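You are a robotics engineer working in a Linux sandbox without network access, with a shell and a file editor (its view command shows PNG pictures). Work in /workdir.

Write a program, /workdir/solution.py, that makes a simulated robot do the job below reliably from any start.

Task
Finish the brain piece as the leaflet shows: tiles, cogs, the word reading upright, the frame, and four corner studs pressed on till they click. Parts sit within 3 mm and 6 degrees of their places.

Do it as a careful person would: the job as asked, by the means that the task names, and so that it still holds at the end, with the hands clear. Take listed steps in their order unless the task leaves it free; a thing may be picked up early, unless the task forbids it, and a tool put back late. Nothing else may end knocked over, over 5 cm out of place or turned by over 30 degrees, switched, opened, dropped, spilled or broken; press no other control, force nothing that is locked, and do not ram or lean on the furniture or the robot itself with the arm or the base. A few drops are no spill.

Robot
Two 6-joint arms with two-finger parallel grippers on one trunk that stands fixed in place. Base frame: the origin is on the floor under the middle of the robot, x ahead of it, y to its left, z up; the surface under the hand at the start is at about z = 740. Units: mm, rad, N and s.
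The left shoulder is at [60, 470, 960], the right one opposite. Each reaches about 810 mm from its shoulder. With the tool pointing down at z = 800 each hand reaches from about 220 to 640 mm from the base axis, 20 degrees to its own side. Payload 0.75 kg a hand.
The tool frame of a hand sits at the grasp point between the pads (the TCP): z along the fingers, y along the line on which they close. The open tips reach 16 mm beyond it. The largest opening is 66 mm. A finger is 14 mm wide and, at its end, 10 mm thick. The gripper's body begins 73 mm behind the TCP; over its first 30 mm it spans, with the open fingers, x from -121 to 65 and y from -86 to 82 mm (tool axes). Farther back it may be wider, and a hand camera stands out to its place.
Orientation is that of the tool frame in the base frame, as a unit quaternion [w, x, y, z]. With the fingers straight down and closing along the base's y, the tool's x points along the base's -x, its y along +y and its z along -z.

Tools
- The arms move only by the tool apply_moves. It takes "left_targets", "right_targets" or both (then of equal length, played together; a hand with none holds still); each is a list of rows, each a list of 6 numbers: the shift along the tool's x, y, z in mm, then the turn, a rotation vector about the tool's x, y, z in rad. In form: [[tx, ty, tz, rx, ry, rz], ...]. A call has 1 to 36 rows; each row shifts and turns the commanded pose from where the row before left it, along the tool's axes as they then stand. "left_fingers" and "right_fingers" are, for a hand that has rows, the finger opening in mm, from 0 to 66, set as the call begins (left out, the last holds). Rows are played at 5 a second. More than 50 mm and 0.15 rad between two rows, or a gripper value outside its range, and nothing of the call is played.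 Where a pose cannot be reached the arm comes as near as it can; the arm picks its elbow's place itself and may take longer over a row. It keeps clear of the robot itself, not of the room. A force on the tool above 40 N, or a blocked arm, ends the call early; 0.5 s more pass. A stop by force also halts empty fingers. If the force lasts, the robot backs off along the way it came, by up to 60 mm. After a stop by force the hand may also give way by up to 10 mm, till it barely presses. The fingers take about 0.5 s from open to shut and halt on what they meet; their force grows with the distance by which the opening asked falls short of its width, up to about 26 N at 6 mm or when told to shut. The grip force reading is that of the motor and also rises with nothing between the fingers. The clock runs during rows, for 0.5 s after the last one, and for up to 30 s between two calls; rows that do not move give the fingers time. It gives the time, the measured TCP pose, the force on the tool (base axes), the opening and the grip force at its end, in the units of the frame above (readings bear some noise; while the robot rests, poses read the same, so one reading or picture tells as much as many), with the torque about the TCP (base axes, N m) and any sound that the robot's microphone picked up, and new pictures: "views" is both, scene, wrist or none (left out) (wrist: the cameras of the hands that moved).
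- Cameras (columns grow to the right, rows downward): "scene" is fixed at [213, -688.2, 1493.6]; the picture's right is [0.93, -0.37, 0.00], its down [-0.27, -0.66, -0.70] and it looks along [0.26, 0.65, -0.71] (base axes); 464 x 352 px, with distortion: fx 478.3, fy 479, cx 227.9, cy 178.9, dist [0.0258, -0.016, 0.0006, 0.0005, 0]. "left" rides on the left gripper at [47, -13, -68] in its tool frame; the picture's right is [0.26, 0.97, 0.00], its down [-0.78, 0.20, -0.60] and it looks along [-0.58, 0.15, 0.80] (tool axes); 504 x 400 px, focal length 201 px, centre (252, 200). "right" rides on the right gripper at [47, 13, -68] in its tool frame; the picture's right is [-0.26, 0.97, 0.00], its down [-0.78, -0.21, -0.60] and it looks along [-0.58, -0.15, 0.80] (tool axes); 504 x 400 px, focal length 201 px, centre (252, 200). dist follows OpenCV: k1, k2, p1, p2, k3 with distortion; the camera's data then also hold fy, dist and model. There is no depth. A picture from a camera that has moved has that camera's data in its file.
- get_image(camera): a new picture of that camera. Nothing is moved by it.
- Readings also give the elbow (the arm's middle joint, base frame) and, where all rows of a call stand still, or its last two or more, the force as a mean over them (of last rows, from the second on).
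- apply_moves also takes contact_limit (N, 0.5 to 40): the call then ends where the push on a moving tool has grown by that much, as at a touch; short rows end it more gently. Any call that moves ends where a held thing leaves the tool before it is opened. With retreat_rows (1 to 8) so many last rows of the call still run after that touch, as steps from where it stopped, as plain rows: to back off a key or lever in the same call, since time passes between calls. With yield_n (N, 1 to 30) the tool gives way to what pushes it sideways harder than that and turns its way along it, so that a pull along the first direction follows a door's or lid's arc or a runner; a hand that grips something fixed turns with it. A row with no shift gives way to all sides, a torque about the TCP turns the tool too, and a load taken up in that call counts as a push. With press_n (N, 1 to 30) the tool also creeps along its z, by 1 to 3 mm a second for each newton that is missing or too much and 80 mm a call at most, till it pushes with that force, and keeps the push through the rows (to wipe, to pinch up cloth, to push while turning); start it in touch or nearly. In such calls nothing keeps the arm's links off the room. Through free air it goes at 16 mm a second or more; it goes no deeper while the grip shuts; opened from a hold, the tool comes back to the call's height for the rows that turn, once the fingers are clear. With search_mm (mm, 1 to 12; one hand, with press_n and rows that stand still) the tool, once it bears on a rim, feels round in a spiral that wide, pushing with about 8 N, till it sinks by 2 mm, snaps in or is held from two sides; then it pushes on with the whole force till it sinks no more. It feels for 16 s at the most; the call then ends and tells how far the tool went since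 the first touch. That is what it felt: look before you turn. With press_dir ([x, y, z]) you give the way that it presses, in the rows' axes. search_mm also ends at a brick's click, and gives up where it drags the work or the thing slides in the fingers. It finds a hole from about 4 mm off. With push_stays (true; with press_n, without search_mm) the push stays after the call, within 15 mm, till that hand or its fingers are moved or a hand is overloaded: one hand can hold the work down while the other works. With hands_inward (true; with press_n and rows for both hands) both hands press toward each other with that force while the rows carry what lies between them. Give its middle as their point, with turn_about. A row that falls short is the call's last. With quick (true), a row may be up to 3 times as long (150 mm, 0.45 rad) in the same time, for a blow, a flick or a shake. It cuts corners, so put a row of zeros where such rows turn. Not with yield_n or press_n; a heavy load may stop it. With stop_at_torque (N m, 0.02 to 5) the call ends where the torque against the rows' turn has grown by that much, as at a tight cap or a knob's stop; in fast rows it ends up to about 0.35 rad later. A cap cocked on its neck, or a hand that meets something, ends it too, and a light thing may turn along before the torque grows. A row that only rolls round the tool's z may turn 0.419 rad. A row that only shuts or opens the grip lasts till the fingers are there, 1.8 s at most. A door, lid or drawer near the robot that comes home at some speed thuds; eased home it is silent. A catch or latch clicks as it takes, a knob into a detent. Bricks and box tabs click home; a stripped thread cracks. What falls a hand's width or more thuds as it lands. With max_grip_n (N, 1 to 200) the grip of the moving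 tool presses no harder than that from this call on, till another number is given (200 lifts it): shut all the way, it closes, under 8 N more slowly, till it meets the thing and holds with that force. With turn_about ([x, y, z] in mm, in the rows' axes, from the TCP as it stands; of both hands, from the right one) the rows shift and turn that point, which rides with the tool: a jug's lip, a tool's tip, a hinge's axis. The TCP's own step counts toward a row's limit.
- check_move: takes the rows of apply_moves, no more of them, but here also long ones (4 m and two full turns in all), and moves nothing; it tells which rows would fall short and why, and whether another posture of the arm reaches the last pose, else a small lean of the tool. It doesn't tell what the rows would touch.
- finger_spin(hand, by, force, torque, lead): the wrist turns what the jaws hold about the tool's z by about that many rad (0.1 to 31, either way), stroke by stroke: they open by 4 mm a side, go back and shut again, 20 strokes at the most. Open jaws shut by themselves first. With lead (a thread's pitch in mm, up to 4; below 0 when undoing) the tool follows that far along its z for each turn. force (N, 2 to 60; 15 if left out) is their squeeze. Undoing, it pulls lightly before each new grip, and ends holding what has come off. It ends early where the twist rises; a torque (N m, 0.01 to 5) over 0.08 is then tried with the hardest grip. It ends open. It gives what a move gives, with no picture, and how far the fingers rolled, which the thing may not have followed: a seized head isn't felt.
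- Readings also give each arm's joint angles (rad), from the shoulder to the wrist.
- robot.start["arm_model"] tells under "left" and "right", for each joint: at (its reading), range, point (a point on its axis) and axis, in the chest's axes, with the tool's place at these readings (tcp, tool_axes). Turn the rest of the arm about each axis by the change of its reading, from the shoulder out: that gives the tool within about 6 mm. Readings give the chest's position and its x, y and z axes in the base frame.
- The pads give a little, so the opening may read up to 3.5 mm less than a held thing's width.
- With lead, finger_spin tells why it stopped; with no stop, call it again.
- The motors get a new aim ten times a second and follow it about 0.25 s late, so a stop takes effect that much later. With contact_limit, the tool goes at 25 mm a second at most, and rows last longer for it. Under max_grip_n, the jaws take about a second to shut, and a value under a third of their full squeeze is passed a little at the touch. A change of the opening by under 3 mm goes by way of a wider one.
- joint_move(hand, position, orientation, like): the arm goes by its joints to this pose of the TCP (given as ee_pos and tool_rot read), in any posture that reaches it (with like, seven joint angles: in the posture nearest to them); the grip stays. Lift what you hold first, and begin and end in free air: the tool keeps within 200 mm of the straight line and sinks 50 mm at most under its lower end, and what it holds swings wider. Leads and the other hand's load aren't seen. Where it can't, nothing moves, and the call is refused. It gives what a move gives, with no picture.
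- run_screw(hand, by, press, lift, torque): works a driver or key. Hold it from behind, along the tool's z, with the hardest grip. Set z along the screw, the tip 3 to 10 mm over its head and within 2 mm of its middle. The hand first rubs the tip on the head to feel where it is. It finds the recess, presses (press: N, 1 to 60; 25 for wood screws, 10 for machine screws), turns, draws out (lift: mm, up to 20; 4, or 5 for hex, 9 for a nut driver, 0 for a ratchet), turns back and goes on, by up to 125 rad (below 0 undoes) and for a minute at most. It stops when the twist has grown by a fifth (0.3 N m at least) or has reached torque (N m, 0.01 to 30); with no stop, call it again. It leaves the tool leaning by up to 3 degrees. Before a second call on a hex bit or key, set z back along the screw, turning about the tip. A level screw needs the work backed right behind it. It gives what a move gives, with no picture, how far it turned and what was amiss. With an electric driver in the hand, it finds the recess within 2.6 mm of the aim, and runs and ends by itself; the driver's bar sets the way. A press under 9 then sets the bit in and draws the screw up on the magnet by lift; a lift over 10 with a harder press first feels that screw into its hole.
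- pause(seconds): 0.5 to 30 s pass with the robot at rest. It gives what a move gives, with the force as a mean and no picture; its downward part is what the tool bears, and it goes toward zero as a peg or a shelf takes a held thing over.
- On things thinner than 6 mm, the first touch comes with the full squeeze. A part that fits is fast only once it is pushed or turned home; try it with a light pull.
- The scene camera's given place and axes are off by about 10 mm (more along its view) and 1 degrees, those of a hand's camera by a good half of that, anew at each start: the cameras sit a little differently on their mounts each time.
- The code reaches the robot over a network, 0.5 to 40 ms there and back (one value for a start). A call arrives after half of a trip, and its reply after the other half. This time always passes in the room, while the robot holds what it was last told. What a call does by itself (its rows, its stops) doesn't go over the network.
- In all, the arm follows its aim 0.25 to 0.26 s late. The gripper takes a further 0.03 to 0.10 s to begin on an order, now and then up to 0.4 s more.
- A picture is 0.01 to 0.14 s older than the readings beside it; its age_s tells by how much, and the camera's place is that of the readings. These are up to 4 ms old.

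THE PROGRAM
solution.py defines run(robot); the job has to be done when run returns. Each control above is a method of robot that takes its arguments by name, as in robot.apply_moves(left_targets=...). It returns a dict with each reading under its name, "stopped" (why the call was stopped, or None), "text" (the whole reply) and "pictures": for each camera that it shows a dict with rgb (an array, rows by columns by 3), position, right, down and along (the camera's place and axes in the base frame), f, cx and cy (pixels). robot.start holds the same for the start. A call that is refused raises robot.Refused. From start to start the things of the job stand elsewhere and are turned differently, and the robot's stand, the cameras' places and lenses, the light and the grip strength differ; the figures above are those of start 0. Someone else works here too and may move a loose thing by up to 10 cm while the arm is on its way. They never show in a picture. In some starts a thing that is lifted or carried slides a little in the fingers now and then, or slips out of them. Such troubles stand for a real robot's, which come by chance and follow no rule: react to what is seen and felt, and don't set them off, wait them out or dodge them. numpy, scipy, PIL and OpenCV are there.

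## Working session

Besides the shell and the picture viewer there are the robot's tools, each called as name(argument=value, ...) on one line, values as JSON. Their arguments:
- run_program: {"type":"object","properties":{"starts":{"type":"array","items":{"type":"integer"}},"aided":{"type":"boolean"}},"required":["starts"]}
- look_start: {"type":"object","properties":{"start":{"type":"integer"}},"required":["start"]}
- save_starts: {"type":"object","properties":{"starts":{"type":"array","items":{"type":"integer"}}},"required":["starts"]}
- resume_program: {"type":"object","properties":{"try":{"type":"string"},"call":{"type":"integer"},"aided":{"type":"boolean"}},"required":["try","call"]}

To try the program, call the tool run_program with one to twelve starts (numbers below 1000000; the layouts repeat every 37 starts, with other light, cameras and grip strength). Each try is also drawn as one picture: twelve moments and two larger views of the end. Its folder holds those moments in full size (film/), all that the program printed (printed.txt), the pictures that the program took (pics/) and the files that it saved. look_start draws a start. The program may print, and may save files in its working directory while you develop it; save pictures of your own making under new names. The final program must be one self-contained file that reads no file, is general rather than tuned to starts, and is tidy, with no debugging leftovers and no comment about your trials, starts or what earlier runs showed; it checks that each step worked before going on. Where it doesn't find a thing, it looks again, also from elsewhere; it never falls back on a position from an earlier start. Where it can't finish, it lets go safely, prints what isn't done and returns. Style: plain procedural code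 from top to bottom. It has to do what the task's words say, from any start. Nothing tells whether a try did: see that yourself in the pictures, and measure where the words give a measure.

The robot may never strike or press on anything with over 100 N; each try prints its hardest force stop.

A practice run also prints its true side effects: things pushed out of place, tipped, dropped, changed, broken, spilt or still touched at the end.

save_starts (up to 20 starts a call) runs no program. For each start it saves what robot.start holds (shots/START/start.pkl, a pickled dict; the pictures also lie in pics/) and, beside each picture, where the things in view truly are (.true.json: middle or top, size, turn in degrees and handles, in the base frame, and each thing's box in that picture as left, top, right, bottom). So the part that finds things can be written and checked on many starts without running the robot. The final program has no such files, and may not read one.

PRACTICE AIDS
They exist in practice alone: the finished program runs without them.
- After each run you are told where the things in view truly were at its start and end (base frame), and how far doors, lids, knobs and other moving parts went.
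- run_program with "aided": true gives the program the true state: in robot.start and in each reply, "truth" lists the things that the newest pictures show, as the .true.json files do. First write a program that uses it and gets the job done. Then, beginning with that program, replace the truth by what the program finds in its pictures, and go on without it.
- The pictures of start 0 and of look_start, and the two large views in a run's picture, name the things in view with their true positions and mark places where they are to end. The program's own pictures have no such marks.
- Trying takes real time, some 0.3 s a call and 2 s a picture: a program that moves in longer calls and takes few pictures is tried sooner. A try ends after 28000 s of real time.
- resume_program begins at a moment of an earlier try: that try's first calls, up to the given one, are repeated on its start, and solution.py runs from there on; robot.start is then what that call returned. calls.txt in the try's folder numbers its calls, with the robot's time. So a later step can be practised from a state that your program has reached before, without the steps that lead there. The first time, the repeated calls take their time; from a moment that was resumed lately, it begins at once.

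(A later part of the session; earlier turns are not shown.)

```bash
cd /workdir && cp solution.py dev/final_v3.py && python3 dev/lint.py solution.py; wc -l solution.py; diff dev/final_v2.py solution.py; ls runs | tail -5
```

```text
unused top: ['run']
undefined [] u
undefined [] v
undefined [] name
undefined [] corner
undefined [] x
undefined [] y
undefined [] z
dups []
2251 solution.py
1692,1697c1692,1693
< def travel(job, hand, tool, load=(), drop=0, **options):
<     """Moves to a pose by the shortest of a few routes that is clear; the load lists points that ride along."""
<     park(job, HANDS[1 - HANDS.index(hand)])
<     job[hand]["parked"] = False
<     if job[hand]["astray"]:
<         reset_aim(job, hand)
---
> def route_to(job, hand, tool, load, drop):
>     """The stops of the shortest of a few routes to a pose that is clear; the load lists points that ride along."""
1712,1713c1708,1724
<     return move(job, hand, [stop for stop in stops if min(abs(stop - end).max() for end in (start, tool)) > 3] + [tool],
<                 **options)
---
>     return [stop for stop in stops if min(abs(stop - end).max() for end in (start, tool)) > 3] + [tool]
> 
> 
> def travel(job, hand, tool, load=(), drop=0, **options):
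>     """Moves to a pose by a clear route.
> 
>     Near full stretch the joints' friction reads as a force that can stop the arm; it then sets out anew.
>     """
>     park(job, HANDS[1 - HANDS.index(hand)])
>     job[hand]["parked"] = False
>     for _ in range(4):
>         if job[hand]["astray"]:
>             reset_aim(job, hand)
>         view = move(job, hand, route_to(job, hand, tool, load, drop), **options)
>         if "force" not in str(job["reply"]["stopped"]) or wrist_reach(hand, tool_now(job, hand)) < EASY_REACH:
>             break
>     return view
2020c2031
<     return True
---
>     return np.linalg.norm(off[:2, 3]) < 15
041_start2007
041_start2008
041_start2009
041_start2010
041_start2011
```

run_program(starts=[2012,2013,2014,2015,2016,2017,2018,2019,2020,2046,2059,2060])

```text
start 2012: the program ran to its end; ended at 895 s after 566 calls; force stops 0; side effects: none; picture: runs/042_start2012/film.png
truly, at the start (base frame, mm): mounted brain panel middle [452.0, 100.0, 764.0], turned -90.0 degrees; teal flower tile middle [319.0, 356.0, 748.0], turned -11.0 degrees; red flower tile middle [506.0, -136.0, 754.0], turned 179.0 degrees; large cog middle [561.0, 271.0, 750.0], turned 78.0 degrees; small cog middle [321.0, -175.0, 748.0], turned -43.0 degrees; word block middle [611.0, 145.0, 753.0], turned 175.0 degrees; teal frame bar middle [472.0, 395.0, 755.0], turned 0.0 degrees; red frame bar middle [557.0, -145.0, 755.0], turned -90.0 degrees; teal frame bar middle [505.0, 461.0, 755.0], turned -4.0 degrees; red frame bar middle [615.0, -145.0, 755.0], turned -90.0 degrees; corner stud middle [312.0, 212.0, 748.0], turned -80.0 degrees; corner stud middle [581.0, 76.0, 754.0], turned 111.0 degrees; corner stud middle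 [431.0, -187.0, 754.0], turned 27.0 degrees; corner stud middle [381.0, -80.0, 754.0], turned 43.0 degrees; gray project board middle [492.0, 100.0, 743.0], turned -90.0 degrees
truly, at the end (base frame, mm): mounted brain panel middle [455.0, 98.0, 764.0], turned -89.0 degrees; teal flower tile middle [498.0, 62.0, 761.0], turned 0.0 degrees; red flower tile middle [432.0, 57.0, 761.0], turned -89.0 degrees; large cog middle [408.0, 145.0, 765.0], turned 65.0 degrees; small cog middle [451.0, 153.0, 765.0], turned 111.0 degrees; word block middle [397.0, 76.0, 758.0], turned -89.0 degrees; teal frame bar middle [454.0, 187.0, 765.0], turned -179.0 degrees; red frame bar middle [366.0, 98.0, 765.0], turned -89.0 degrees; teal frame bar middle [456.0, 10.0, 765.0], turned 1.0 degrees; red frame bar middle [542.0, 100.0, 765.0], turned -89.0 degrees; corner stud middle [366.0, 186.0, 782.0], turned -80.0 degrees; corner stud middle [542.0, 187.0, 782.0], turned 81.0 degrees; corner stud middle [544.0, 11.0, 782.0], turned 148.0 degrees; corner stud middle [368.0, 10.0, 782.0], turned 58.0 degrees; gray project board middle [492.0, 100.0, 743.0], turned -90.0 degrees

start 2013: the program ran to its end; ended at 2029 s after 1049 calls; force stops 0; side effects: none; picture: runs/042_start2013/film.png
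truly, at the start (base frame, mm): mounted brain panel middle [502.0, 0.0, 764.0], turned -90.0 degrees; teal flower tile middle [343.0, 2.0, 748.0], turned 100.0 degrees; red flower tile middle [548.0, -190.0, 754.0], turned -91.0 degrees; large cog middle [569.0, 216.0, 750.0], turned 171.0 degrees; small cog middle [377.0, -256.0, 749.0], turned 113.0 degrees; word block middle [722.0, -323.0, 751.0], turned 26.0 degrees; teal frame bar middle [470.0, 288.0, 755.0], turned -172.0 degrees; red frame bar middle [607.0, -245.0, 755.0], turned -90.0 degrees; teal frame bar middle [524.0, 444.0, 752.0], turned 149.0 degrees; red frame bar middle [665.0, -245.0, 755.0], turned -90.0 degrees; corner stud middle [644.0, 97.0, 754.0], turned 76.0 degrees; corner stud middle [628.0, -83.0, 754.0], turned -119.0 degrees; corner stud middle [440.0, -260.0, 754.0], turned -52.0 degrees; corner stud middle [383.0, -142.0, 754.0], turned 146.0 degrees; gray project board middle [542.0, 0.0, 743.0], turned -90.0 degrees
truly, at the end (base frame, mm): mounted brain panel middle [509.0, 4.0, 764.0], turned -89.0 degrees; teal flower tile middle [553.0, -33.0, 761.0], turned 1.0 degrees; red flower tile middle [487.0, -37.0, 761.0], turned 1.0 degrees; large cog middle [462.0, 50.0, 765.0], turned 167.0 degrees; small cog middle [505.0, 59.0, 765.0], turned -9.0 degrees; word block middle [452.0, -19.0, 758.0], turned -89.0 degrees; teal frame bar middle [508.0, 92.0, 765.0], turned 1.0 degrees; red frame bar middle [421.0, 3.0, 765.0], turned -89.0 degrees; teal frame bar middle [510.0, -84.0, 765.0], turned 1.0 degrees; red frame bar middle [597.0, 5.0, 765.0], turned -90.0 degrees; corner stud middle [420.0, 91.0, 782.0], turned 162.0 degrees; corner stud middle [641.0, -60.0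, 755.0], turned 155.0 degrees; corner stud middle [423.0, -85.0, 782.0], turned -35.0 degrees; corner stud middle [596.0, 93.0, 782.0], turned 177.0 degrees; gray project board middle [542.0, 0.0, 743.0], turned -90.0 degrees
The right arm was stopped: stopped in row 2 (right hand): the held thing left the tool; the commanded pose is now the measured one
The left arm was stopped: stopped in row 20 (left hand): the held thing left the tool; the commanded pose is now the measured one
The right arm was stopped: stopped in row 4 (right hand): the held thing left the tool; the commanded pose is now the measured one
Not done: stud

start 2014: the program ran to its end; ended at 960 s after 658 calls; force stops 0; side effects: none; picture: runs/042_start2014/film.png
truly, at the start (base frame, mm): mounted brain panel middle [414.0, 25.0, 764.0], turned -178.0 degrees; teal flower tile middle [602.0, 176.0, 754.0], turned -120.0 degrees; red flower tile middle [340.0, -192.0, 754.0], turned 21.0 degrees; large cog middle [538.0, 385.0, 744.0], turned 82.0 degrees; small cog middle [479.0, -376.0, 750.0], turned -148.0 degrees; word block middle [630.0, 18.0, 753.0], turned 71.0 degrees; teal frame bar middle [472.0, 245.0, 755.0], turned 0.0 degrees; red frame bar middle [557.0, -295.0, 755.0], turned -90.0 degrees; teal frame bar middle [472.0, 300.0, 755.0], turned 0.0 degrees; red frame bar middle [615.0, -295.0, 755.0], turned -90.0 degrees; corner stud middle [565.0, 78.0, 754.0], turned 19.0 degrees; corner stud middle [318.0, 223.0, 748.0], turned 124.0 degrees; corner stud middle [390.0, -323.0, 754.0], turned -179.0 degrees; corner stud middle [303.0, -129.0, 748.0], turned 109.0 degrees; gray project board middle [492.0, -50.0, 743.0], turned -90.0 degrees
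truly, at the end (base frame, mm): mounted brain panel middle [419.0, 25.0, 764.0], turned -177.0 degrees; teal flower tile middle [384.0, -20.0, 761.0], turned -177.0 degrees; red flower tile middle [378.0, 46.0, 761.0], turned 93.0 degrees; large cog middle [464.0, 73.0, 765.0], turned 55.0 degrees; small cog middle [474.0, 31.0, 765.0], turned -99.0 degrees; word block middle [395.0, 82.0, 758.0], turned -177.0 degrees; teal frame bar middle [508.0, 29.0, 765.0], turned 93.0 degrees; red frame bar middle [415.0, 113.0, 765.0], turned 3.0 degrees; teal frame bar middle [331.0, 21.0, 765.0], turned -87.0 degrees; red frame bar middle [424.0, -64.0, 765.0], turned -177.0 degrees; corner stud middle [503.0, 117.0, 782.0], turned 22.0 degrees; corner stud middle [327.0, 108.0, 782.0], turned 63.0 degrees; corner stud middle [336.0, -68.0, 782.0], turned -147.0 degrees; corner stud middle [511.0, -59.0, 782.0], turned 96.0 degrees; gray project board middle [492.0, -50.0, 743.0], turned -90.0 degrees

start 2015: the program ran to its end; ended at 811 s after 549 calls; force stops 0; side effects: none; picture: runs/042_start2015/film.png
truly, at the start (base frame, mm): mounted brain panel middle [402.0, 0.0, 764.0], turned -90.0 degrees; teal flower tile middle [304.0, 390.0, 754.0], turned -179.0 degrees; red flower tile middle [393.0, -324.0, 754.0], turned 99.0 degrees; large cog middle [260.0, 285.0, 748.0], turned 153.0 degrees; small cog middle [250.0, 36.0, 744.0], turned 168.0 degrees; word block middle [291.0, -179.0, 753.0], turned 37.0 degrees; teal frame bar middle [553.0, 311.0, 755.0], turned -137.0 degrees; red frame bar middle [507.0, -245.0, 755.0], turned -90.0 degrees; teal frame bar middle [477.0, 454.0, 749.0], turned 0.0 degrees; red frame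 bar middle [565.0, -245.0, 755.0], turned -90.0 degrees; corner stud middle [380.0, 240.0, 754.0], turned -4.0 degrees; corner stud middle [428.0, 332.0, 754.0], turned 29.0 degrees; corner stud middle [699.0, -274.0, 748.0], turned -88.0 degrees; corner stud middle [345.0, -154.0, 754.0], turned 86.0 degrees; gray project board middle [442.0, 0.0, 743.0], turned -90.0 degrees; brain piece leaflet middle [712.0, 0.0, 873.0], turned -90.0 degrees
truly, at the end (base frame, mm): mounted brain panel middle [407.0, -6.0, 764.0], turned -91.0 degrees; teal flower tile middle [449.0, -44.0, 761.0], turned -91.0 degrees; red flower tile middle [383.0, -46.0, 761.0], turned 179.0 degrees; large cog middle [361.0, 41.0, 765.0], turned 141.0 degrees; small cog middle [404.0, 49.0, 765.0], turned 150.0 degrees; word block middle [349.0, -27.0, 758.0], turned -91.0 degrees; teal frame bar middle [407.0, 83.0, 765.0], turned -1.0 degrees; red frame bar middle [319.0, -4.0, 765.0], turned -90.0 degrees; teal frame bar middle [406.0, -94.0, 765.0], turned 179.0 degrees; red frame bar middle [495.0, -6.0, 765.0], turned -91.0 degrees; corner stud middle [320.0, 83.0, 782.0], turned -19.0 degrees; corner stud middle [496.0, 81.0, 782.0], turned -2.0 degrees; corner stud middle [494.0, -95.0, 782.0], turned -73.0 degrees; corner stud middle [318.0, -93.0, 782.0], turned 101.0 degrees; gray project board middle [442.0, 0.0, 743.0], turned -90.0 degrees; brain piece leaflet middle [712.0, 0.0, 873.0], turned -90.0 degrees

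start 2016: the program ran to its end; ended at 858 s after 567 calls; force stops 0; side effects: none; picture: runs/042_start2016/film.png
truly, at the start (base frame, mm): mounted brain panel middle [393.0, 25.0, 764.0], turned 179.0 degrees; teal flower tile middle [333.0, 154.0, 754.0], turned -32.0 degrees; red flower tile middle [296.0, -267.0, 748.0], turned -18.0 degrees; large cog middle [510.0, 349.0, 748.0], turned -81.0 degrees; small cog middle [325.0, -128.0, 750.0], turned -140.0 degrees; word block middle [577.0, -108.0, 753.0], turned 95.0 degrees; teal frame bar middle [497.0, 276.0, 755.0], turned 173.0 degrees; red frame bar middle [455.0, -382.0, 755.0], turned 8.0 degrees; teal frame bar middle [632.0, 151.0, 755.0], turned 87.0 degrees; red frame bar middle [610.0, -300.0, 755.0], turned -90.0 degrees; corner stud middle [564.0, 167.0, 754.0], turned -154.0 degrees; corner stud middle [608.0, -169.0, 754.0], turned 71.0 degrees; corner stud middle [362.0, -184.0, 754.0], turned -39.0 degrees; corner stud middle [407.0, -302.0, 754.0], turned -150.0 degrees; gray project board middle [488.0, -54.0, 743.0], turned -90.0 degrees
truly, at the end (base frame, mm): mounted brain panel middle [396.0, 24.0, 764.0], turned 179.0 degrees; teal flower tile middle [358.0, -18.0, 761.0], turned -91.0 degrees; red flower tile middle [355.0, 47.0, 761.0], turned -1.0 degrees; large cog middle [444.0, 69.0, 765.0], turned 180.0 degrees; small cog middle [451.0, 26.0, 765.0], turned 99.0 degrees; word block middle [375.0, 81.0, 758.0], turned 179.0 degrees; teal frame bar middle [308.0, 25.0, 765.0], turned 89.0 degrees; red frame bar middle [394.0, -64.0, 765.0], turned -1.0 degrees; teal frame bar middle [484.0, 22.0, 765.0], turned -91.0 degrees; red frame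 bar middle [398.0, 112.0, 765.0], turned -1.0 degrees; corner stud middle [485.0, 110.0, 782.0], turned -170.0 degrees; corner stud middle [482.0, -66.0, 782.0], turned 84.0 degrees; corner stud middle [309.0, 113.0, 782.0], turned 5.0 degrees; corner stud middle [306.0, -63.0, 782.0], turned -135.0 degrees; gray project board middle [488.0, -54.0, 743.0], turned -90.0 degrees

start 2017: the program ran to its end; ended at 820 s after 545 calls; force stops 0; side effects: none; picture: runs/042_start2017/film.png
truly, at the start (base frame, mm): mounted brain panel middle [502.0, -50.0, 764.0], turned -90.0 degrees; teal flower tile middle [351.0, 144.0, 748.0], turned 58.0 degrees; red flower tile middle [454.0, -197.0, 754.0], turned 50.0 degrees; large cog middle [574.0, 129.0, 750.0], turned 83.0 degrees; small cog middle [380.0, -223.0, 750.0], turned 98.0 degrees; word block middle [470.0, 114.0, 753.0], turned -123.0 degrees; teal frame bar middle [522.0, 245.0, 755.0], turned 0.0 degrees; red frame bar middle [589.0, -373.0, 755.0], turned -97.0 degrees; teal frame bar middle [568.0, 301.0, 755.0], turned -171.0 degrees; red frame bar middle [726.0, -363.0, 754.0], turned -26.0 degrees; corner stud middle [681.0, 201.0, 754.0], turned 156.0 degrees; corner stud middle [385.0, 82.0, 754.0], turned -131.0 degrees; corner stud middle [367.0, -328.0, 748.0], turned -68.0 degrees; corner stud middle [488.0, -314.0, 754.0], turned 118.0 degrees; gray project board middle [542.0, -50.0, 743.0], turned -90.0 degrees
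truly, at the end (base frame, mm): mounted brain panel middle [506.0, -50.0, 764.0], turned -90.0 degrees; teal flower tile middle [549.0, -87.0, 761.0], turned -1.0 degrees; red flower tile middle [483.0, -90.0, 761.0], turned 0.0 degrees; large cog middle [460.0, -2.0, 765.0], turned 91.0 degrees; small cog middle [503.0, 5.0, 765.0], turned -51.0 degrees; word block middle [448.0, -71.0, 758.0], turned -90.0 degrees; teal frame bar middle [506.0, 39.0, 765.0], turned -180.0 degrees; red frame bar middle [418.0, -50.0, 765.0], turned -90.0 degrees; teal frame bar middle [506.0, -138.0, 765.0], turned 0.0 degrees; red frame bar middle [595.0, -49.0, 765.0], turned 90.0 degrees; corner stud middle [594.0, 38.0, 782.0], turned 141.0 degrees; corner stud middle [418.0, 39.0, 782.0], turned -130.0 degrees; corner stud middle [594.0, -138.0, 782.0], turned -38.0 degrees; corner stud middle [418.0, -137.0, 782.0], turned 149.0 degrees; gray project board middle [542.0, -50.0, 743.0], turned -90.0 degrees

start 2018: the program ran to its end; ended at 888 s after 593 calls; force stops 0; side effects: none; picture: runs/042_start2018/film.png
truly, at the start (base frame, mm): mounted brain panel middle [402.0, 0.0, 764.0], turned -90.0 degrees; teal flower tile middle [496.0, 236.0, 754.0], turned -26.0 degrees; red flower tile middle [270.0, -99.0, 751.0], turned -121.0 degrees; large cog middle [266.0, 162.0, 748.0], turned 13.0 degrees; small cog middle [576.0, 32.0, 750.0], turned 41.0 degrees; word block middle [490.0, 168.0, 753.0], turned 5.0 degrees; teal frame bar middle [422.0, 295.0, 755.0], turned 0.0 degrees; red frame bar middle [471.0, -330.0, 755.0], turned -99.0 degrees; teal frame bar middle [499.0, 367.0, 755.0], turned -7.0 degrees; red frame bar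 middle [565.0, -245.0, 755.0], turned -90.0 degrees; corner stud middle [381.0, 166.0, 754.0], turned 0.0 degrees; corner stud middle [417.0, 241.0, 754.0], turned -36.0 degrees; corner stud middle [528.0, -26.0, 754.0], turned 81.0 degrees; corner stud middle [637.0, -285.0, 748.0], turned -44.0 degrees; gray project board middle [442.0, 0.0, 743.0], turned -90.0 degrees; brain piece leaflet middle [712.0, 0.0, 873.0], turned -90.0 degrees
truly, at the end (base frame, mm): mounted brain panel middle [409.0, 7.0, 764.0], turned -90.0 degrees; teal flower tile middle [451.0, -31.0, 761.0], turned -90.0 degrees; red flower tile middle [385.0, -34.0, 761.0], turned -90.0 degrees; large cog middle [362.0, 54.0, 765.0], turned -13.0 degrees; small cog middle [406.0, 61.0, 765.0], turned 31.0 degrees; word block middle [351.0, -14.0, 758.0], turned -90.0 degrees; teal frame bar middle [409.0, 95.0, 765.0], turned 180.0 degrees; red frame bar middle [497.0, 7.0, 765.0], turned -90.0 degrees; teal frame bar middle [408.0, -82.0, 765.0], turned 180.0 degrees; red frame bar middle [320.0, 7.0, 765.0], turned -90.0 degrees; corner stud middle [321.0, 95.0, 782.0], turned -29.0 degrees; corner stud middle [320.0, -81.0, 782.0], turned -66.0 degrees; corner stud middle [497.0, 94.0, 782.0], turned 170.0 degrees; corner stud middle [496.0, -82.0, 782.0], turned 17.0 degrees; gray project board middle [442.0, 0.0, 743.0], turned -90.0 degrees; brain piece leaflet middle [712.0, 0.0, 873.0], turned -90.0 degrees

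start 2019: the program ran to its end; ended at 802 s after 533 calls; force stops 0; side effects: none; picture: runs/042_start2019/film.png
truly, at the start (base frame, mm): mounted brain panel middle [452.0, 50.0, 764.0], turned -90.0 degrees; teal flower tile middle [310.0, 181.0, 748.0], turned -42.0 degrees; red flower tile middle [462.0, -107.0, 754.0], turned 169.0 degrees; large cog middle [311.0, 15.0, 748.0], turned 5.0 degrees; small cog middle [599.0, -91.0, 750.0], turned -9.0 degrees; word block middle [610.0, -6.0, 753.0], turned 152.0 degrees; teal frame bar middle [508.0, 266.0, 755.0], turned -60.0 degrees; red frame bar middle [557.0, -195.0, 755.0], turned -90.0 degrees; teal frame bar middle [395.0, 356.0, 755.0], turned 83.0 degrees; red frame bar middle [661.0, -271.0, 754.0], turned -129.0 degrees; corner stud middle [628.0, 239.0, 754.0], turned 52.0 degrees; corner stud middle [465.0, 403.0, 754.0], turned -179.0 degrees; corner stud middle [506.0, -259.0, 754.0], turned 151.0 degrees; corner stud middle [395.0, -211.0, 754.0], turned -83.0 degrees; gray project board middle [492.0, 50.0, 743.0], turned -90.0 degrees
truly, at the end (base frame, mm): mounted brain panel middle [456.0, 48.0, 764.0], turned -90.0 degrees; teal flower tile middle [498.0, 10.0, 761.0], turned 90.0 degrees; red flower tile middle [432.0, 8.0, 761.0], turned -180.0 degrees; large cog middle [409.0, 95.0, 765.0], turned -15.0 degrees; small cog middle [451.0, 104.0, 765.0], turned 27.0 degrees; word block middle [398.0, 27.0, 758.0], turned -89.0 degrees; teal frame bar middle [455.0, 136.0, 765.0], turned 180.0 degrees; red frame bar middle [367.0, 48.0, 765.0], turned -90.0 degrees; teal frame bar middle [455.0, -40.0, 765.0], turned 180.0 degrees; red frame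 bar middle [543.0, 49.0, 765.0], turned -90.0 degrees; corner stud middle [544.0, 136.0, 782.0], turned 167.0 degrees; corner stud middle [543.0, -40.0, 782.0], turned 167.0 degrees; corner stud middle [367.0, -40.0, 782.0], turned -62.0 degrees; gray project board middle [492.0, 50.0, 743.0], turned -90.0 degrees

start 2020: the program ran to its end; ended at 867 s after 577 calls; force stops 0; side effects: none; picture: runs/042_start2020/film.png
truly, at the start (base frame, mm): mounted brain panel middle [402.0, 47.0, 764.0], turned -179.0 degrees; teal flower tile middle [591.0, 168.0, 754.0], turned -42.0 degrees; red flower tile middle [375.0, -174.0, 754.0], turned 170.0 degrees; large cog middle [389.0, 410.0, 750.0], turned 158.0 degrees; small cog middle [701.0, -217.0, 744.0], turned -29.0 degrees; word block middle [434.0, 208.0, 753.0], turned -175.0 degrees; teal frame bar middle [508.0, 325.0, 755.0], turned -3.0 degrees; red frame bar middle [494.0, -288.0, 755.0], turned 99.0 degrees; teal frame bar middle [432.0, 260.0, 755.0], turned -175.0 degrees; red frame bar middle [588.0, -74.0, 755.0], turned 94.0 degrees; corner stud middle [538.0, 177.0, 754.0], turned 148.0 degrees; corner stud middle [508.0, 418.0, 754.0], turned -30.0 degrees; corner stud middle [328.0, -277.0, 754.0], turned 174.0 degrees; corner stud middle [567.0, 57.0, 754.0], turned 43.0 degrees; gray project board middle [471.0, 31.0, 743.0], turned -89.0 degrees
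truly, at the end (base frame, mm): mounted brain panel middle [411.0, 47.0, 764.0], turned -178.0 degrees; teal flower tile middle [374.0, 3.0, 761.0], turned -88.0 degrees; red flower tile middle [369.0, 69.0, 761.0], turned -178.0 degrees; large cog middle [456.0, 95.0, 765.0], turned 131.0 degrees; small cog middle [465.0, 53.0, 765.0], turned 22.0 degrees; word block middle [387.0, 104.0, 758.0], turned -178.0 degrees; teal frame bar middle [323.0, 45.0, 765.0], turned -88.0 degrees; red frame bar middle [414.0, -42.0, 765.0], turned 2.0 degrees; teal frame bar middle [499.0, 50.0, 765.0], turned -88.0 degrees; red frame bar middle [408.0, 135.0, 765.0], turned 2.0 degrees; corner stud middle [496.0, 138.0, 782.0], turned 136.0 degrees; corner stud middle [320.0, 132.0, 782.0], turned -102.0 degrees; corner stud middle [326.0, -44.0, 782.0], turned -137.0 degrees; corner stud middle [502.0, -38.0, 782.0], turned 44.0 degrees; gray project board middle [472.0, 31.0, 743.0], turned -89.0 degrees

start 2046: the program ran to its end; ended at 973 s after 618 calls; force stops 1, the hardest at 40 N; side effects: none; picture: runs/042_start2046/film.png
truly, at the start (base frame, mm): mounted brain panel middle [452.0, 50.0, 764.0], turned -90.0 degrees; teal flower tile middle [415.0, 219.0, 754.0], turned 71.0 degrees; red flower tile middle [405.0, -251.0, 754.0], turned 166.0 degrees; large cog middle [313.0, 261.0, 748.0], turned -107.0 degrees; small cog middle [724.0, -254.0, 744.0], turned 50.0 degrees; word block middle [599.0, 110.0, 753.0], turned 33.0 degrees; teal frame bar middle [386.0, 354.0, 755.0], turned -14.0 degrees; red frame bar middle [557.0, -195.0, 755.0], turned -90.0 degrees; teal frame bar middle [536.0, 236.0, 755.0], turned 25.0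 degrees; red frame bar middle [615.0, -195.0, 755.0], turned -90.0 degrees; corner stud middle [462.0, 438.0, 754.0], turned -111.0 degrees; corner stud middle [420.0, 487.0, 748.0], turned 99.0 degrees; corner stud middle [319.0, 0.0, 748.0], turned -52.0 degrees; corner stud middle [345.0, -94.0, 754.0], turned -45.0 degrees; gray project board middle [492.0, 50.0, 743.0], turned -90.0 degrees; brain piece leaflet middle [762.0, 50.0, 873.0], turned -90.0 degrees
truly, at the end (base frame, mm): mounted brain panel middle [460.0, 51.0, 764.0], turned -89.0 degrees; teal flower tile middle [503.0, 14.0, 761.0], turned 1.0 degrees; red flower tile middle [437.0, 10.0, 761.0], turned -179.0 degrees; large cog middle [412.0, 97.0, 765.0], turned -141.0 degrees; small cog middle [455.0, 105.0, 765.0], turned 109.0 degrees; word block middle [402.0, 29.0, 758.0], turned -89.0 degrees; teal frame bar middle [461.0, -37.0, 765.0], turned 1.0 degrees; red frame bar middle [372.0, 49.0, 765.0], turned -89.0 degrees; teal frame bar middle [459.0, 139.0, 765.0], turned -179.0 degrees; red frame bar middle [548.0, 52.0, 765.0], turned -89.0 degrees; corner stud middle [373.0, -38.0, 782.0], turned 114.0 degrees; corner stud middle [549.0, -36.0, 782.0], turned -79.0 degrees; corner stud middle [371.0, 138.0, 782.0], turned -98.0 degrees; corner stud middle [547.0, 140.0, 782.0], turned -13.0 degrees; gray project board middle [492.0, 50.0, 743.0], turned -90.0 degrees; brain piece leaflet middle [762.0, 50.0, 873.0], turned -90.0 degrees
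The left arm was stopped: stopped in row 1 (left hand): the force on the tool passed its limit at 40 N (the readings are from after the stop); the commanded pose is now the measured one

start 2059: the program ran to its end; ended at 1007 s after 661 calls; force stops 0; side effects: none; picture: runs/042_start2059/film.png
truly, at the start (base frame, mm): mounted brain panel middle [463.0, 90.0, 764.0], turned -179.0 degrees; teal flower tile middle [513.0, 326.0, 754.0], turned -167.0 degrees; red flower tile middle [303.0, -242.0, 748.0], turned -106.0 degrees; large cog middle [481.0, 250.0, 750.0], turned 149.0 degrees; small cog middle [505.0, -225.0, 750.0], turned 103.0 degrees; word block middle [608.0, -36.0, 753.0], turned 157.0 degrees; teal frame bar middle [624.0, 146.0, 755.0], turned -96.0 degrees; red frame bar middle [557.0, -195.0, 755.0], turned -90.0 degrees; teal frame bar middle [386.0, 383.0, 755.0], turned -84.0 degrees; red frame bar middle [698.0, -210.0, 753.0], turned -7.0 degrees; corner stud middle [603.0, 463.0, 748.0], turned 173.0 degrees; corner stud middle [480.0, 447.0, 751.0], turned 123.0 degrees; corner stud middle [300.0, -62.0, 748.0], turned 128.0 degrees; corner stud middle [311.0, 18.0, 748.0], turned -92.0 degrees; gray project board middle [492.0, 50.0, 743.0], turned -90.0 degrees; brain piece leaflet middle [762.0, 50.0, 873.0], turned -90.0 degrees
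truly, at the end (base frame, mm): mounted brain panel middle [467.0, 88.0, 764.0], turned -180.0 degrees; teal flower tile middle [429.0, 45.0, 761.0], turned 90.0 degrees; red flower tile middle [426.0, 111.0, 761.0], turned 90.0 degrees; large cog middle [514.0, 135.0, 765.0], turned 129.0 degrees; small cog middle [522.0, 92.0, 765.0], turned 19.0 degrees; word block middle [445.0, 146.0, 758.0], turned -180.0 degrees; teal frame bar middle [555.0, 88.0, 765.0], turned 90.0 degrees; red frame bar middle [467.0, 177.0, 765.0], turned 0.0 degrees; teal frame bar middle [379.0, 89.0, 765.0], turned -90.0 degrees; red frame bar middle [466.0, 0.0, 765.0], turned 0.0 degrees; corner stud middle [379.0, 0.0, 782.0], turned 143.0 degrees; corner stud middle [555.0, 176.0, 782.0], turned 167.0 degrees; corner stud middle [379.0, 176.0, 782.0], turned 143.0 degrees; corner stud middle [555.0, 0.0, 782.0], turned -93.0 degrees; gray project board middle [492.0, 50.0, 743.0], turned -90.0 degrees; brain piece leaflet middle [762.0, 50.0, 873.0], turned -90.0 degrees

start 2060: the program ran to its end; ended at 931 s after 591 calls; force stops 0; side effects: none; picture: runs/042_start2060/film.png
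truly, at the start (base frame, mm): mounted brain panel middle [452.0, -50.0, 764.0], turned -90.0 degrees; teal flower tile middle [300.0, 12.0, 748.0], turned -85.0 degrees; red flower tile middle [434.0, -218.0, 754.0], turned -7.0 degrees; large cog middle [435.0, 91.0, 750.0], turned -92.0 degrees; word block middle [418.0, -321.0, 753.0], turned 22.0 degrees; teal frame bar middle [521.0, 186.0, 755.0], turned -3.0 degrees; red frame bar middle [529.0, -376.0, 755.0], turned -100.0 degrees; teal frame bar middle [563.0, 262.0, 755.0], turned -3.0 degrees; red frame bar middle [615.0, -295.0, 755.0], turned -90.0 degrees; corner stud middle [614.0, 397.0, 748.0], turned -123.0 degrees; corner stud middle [631.0, 75.0, 754.0], turned 17.0 degrees; corner stud middle [631.0, -168.0, 754.0], turned 72.0 degrees; corner stud middle [593.0, -150.0, 754.0], turned -101.0 degrees; gray project board middle [492.0, -50.0, 743.0], turned -90.0 degrees; red t-shirt middle [462.0, -800.0, 742.0]
truly, at the end (base frame, mm): mounted brain panel middle [456.0, -48.0, 764.0], turned -90.0 degrees; teal flower tile middle [499.0, -86.0, 761.0], turned 180.0 degrees; red flower tile middle [432.0, -88.0, 761.0], turned 90.0 degrees; large cog middle [409.0, -2.0, 765.0], turned -90.0 degrees; small cog middle [452.0, 7.0, 765.0], turned -131.0 degrees; word block middle [398.0, -70.0, 758.0], turned -90.0 degrees; teal frame bar middle [456.0, 40.0, 765.0], turned -180.0 degrees; red frame bar middle [543.0, -48.0, 765.0], turned -90.0 degrees; teal frame bar middle [455.0, -137.0, 765.0], turned 180.0 degrees; red frame bar middle [367.0, -48.0, 765.0], turned -90.0 degrees; corner stud middle [543.0, -136.0, 782.0], turned -167.0 degrees; corner stud middle [368.0, 40.0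, 782.0], turned 93.0 degrees; corner stud middle [367.0, -136.0, 782.0], turned 87.0 degrees; corner stud middle [544.0, 40.0, 782.0], turned -70.0 degrees; gray project board middle [492.0, -50.0, 743.0], turned -90.0 degrees; red t-shirt middle [462.0, -800.0, 742.0]
```

View /workdir/runs/042_start2013/film.png

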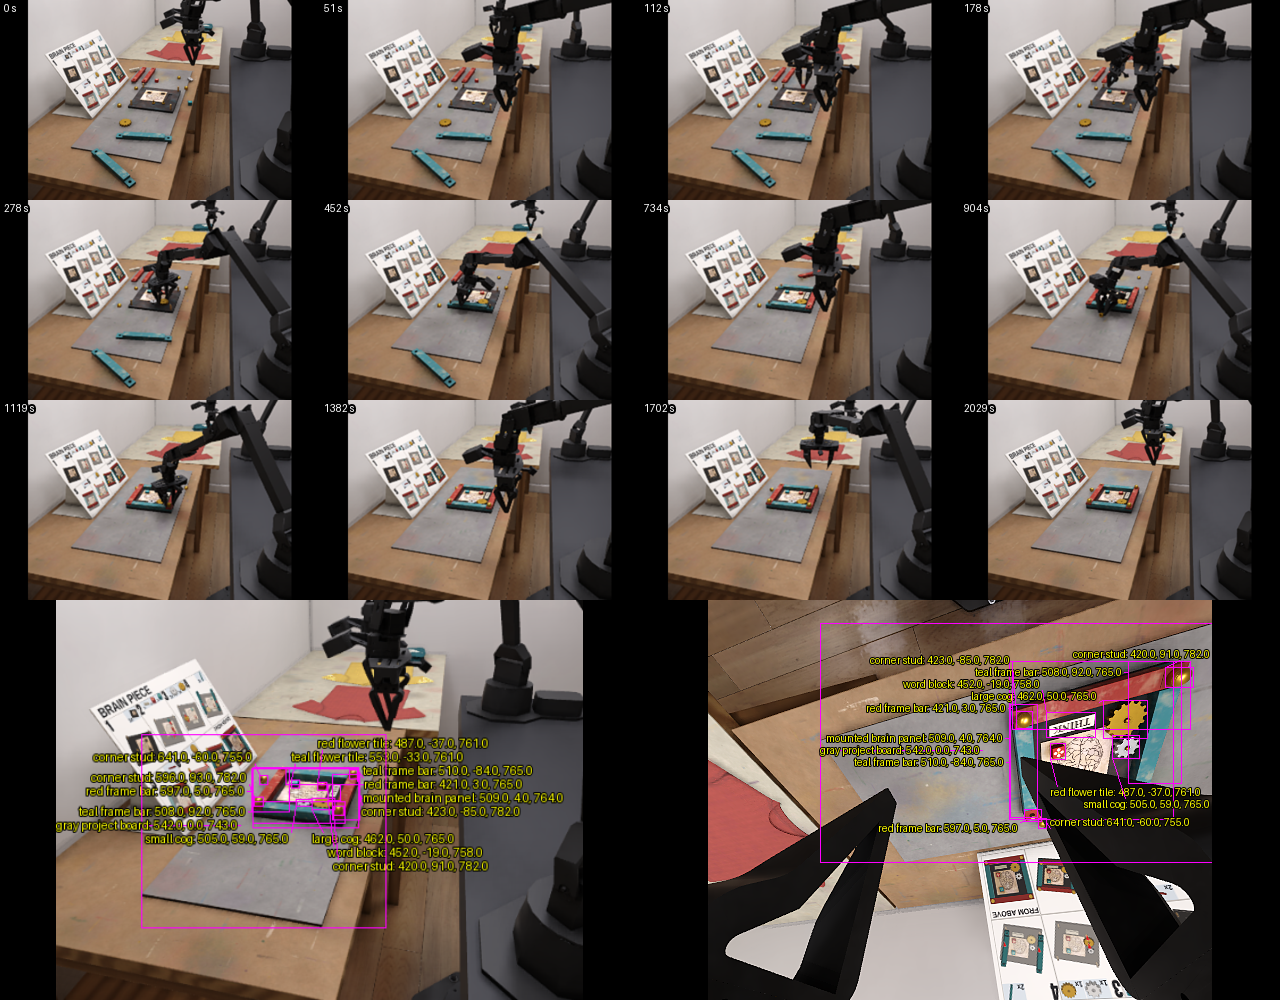

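```bash
cd /workdir && ls runs/042_start2013 && cat runs/042_start2013/printed.txt && wc -l runs/042_start2013/calls.txt && head -5 runs/042_start2013/calls.txt | cut -c1-400; grep -n "left the tool" runs/042_start2013/calls.txt | cut -c1-300; ls runs/042_start2013/pics | wc -l; ls src; wc -l src/*
```

```text
calls.txt
film
film.png
pics
printed.txt
solution.py
The right arm was stopped: stopped in row 2 (right hand): the held thing left the tool; the commanded pose is now the measured one
The left arm was stopped: stopped in row 20 (left hand): the held thing left the tool; the commanded pose is now the measured one
The right arm was stopped: stopped in row 4 (right hand): the held thing left the tool; the commanded pose is now the measured one
Not done: stud
1049 runs/042_start2013/calls.txt
1 3.0 s apply_moves
2 3.8 s joint_move
3 6.7 s apply_moves
4 7.5 s joint_move
5 9.6 s apply_moves
960
10_geometry.py
20_arm.py
30_shapes.py
35_parts.py
40_fit.py
50_calib.py
55_survey.py
60_detect.py
65_recognise.py
70_plan.py
75_hand.py
90_main.py
    95 src/10_geometry.py
   298 src/20_arm.py
   132 src/30_shapes.py
    95 src/35_parts.py
   255 src/40_fit.py
   140 src/50_calib.py
    59 src/55_survey.py
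   168 src/60_detect.py
   126 src/65_recognise.py
   323 src/70_plan.py
   485 src/75_hand.py
   126 src/90_main.py
  2302 total
```

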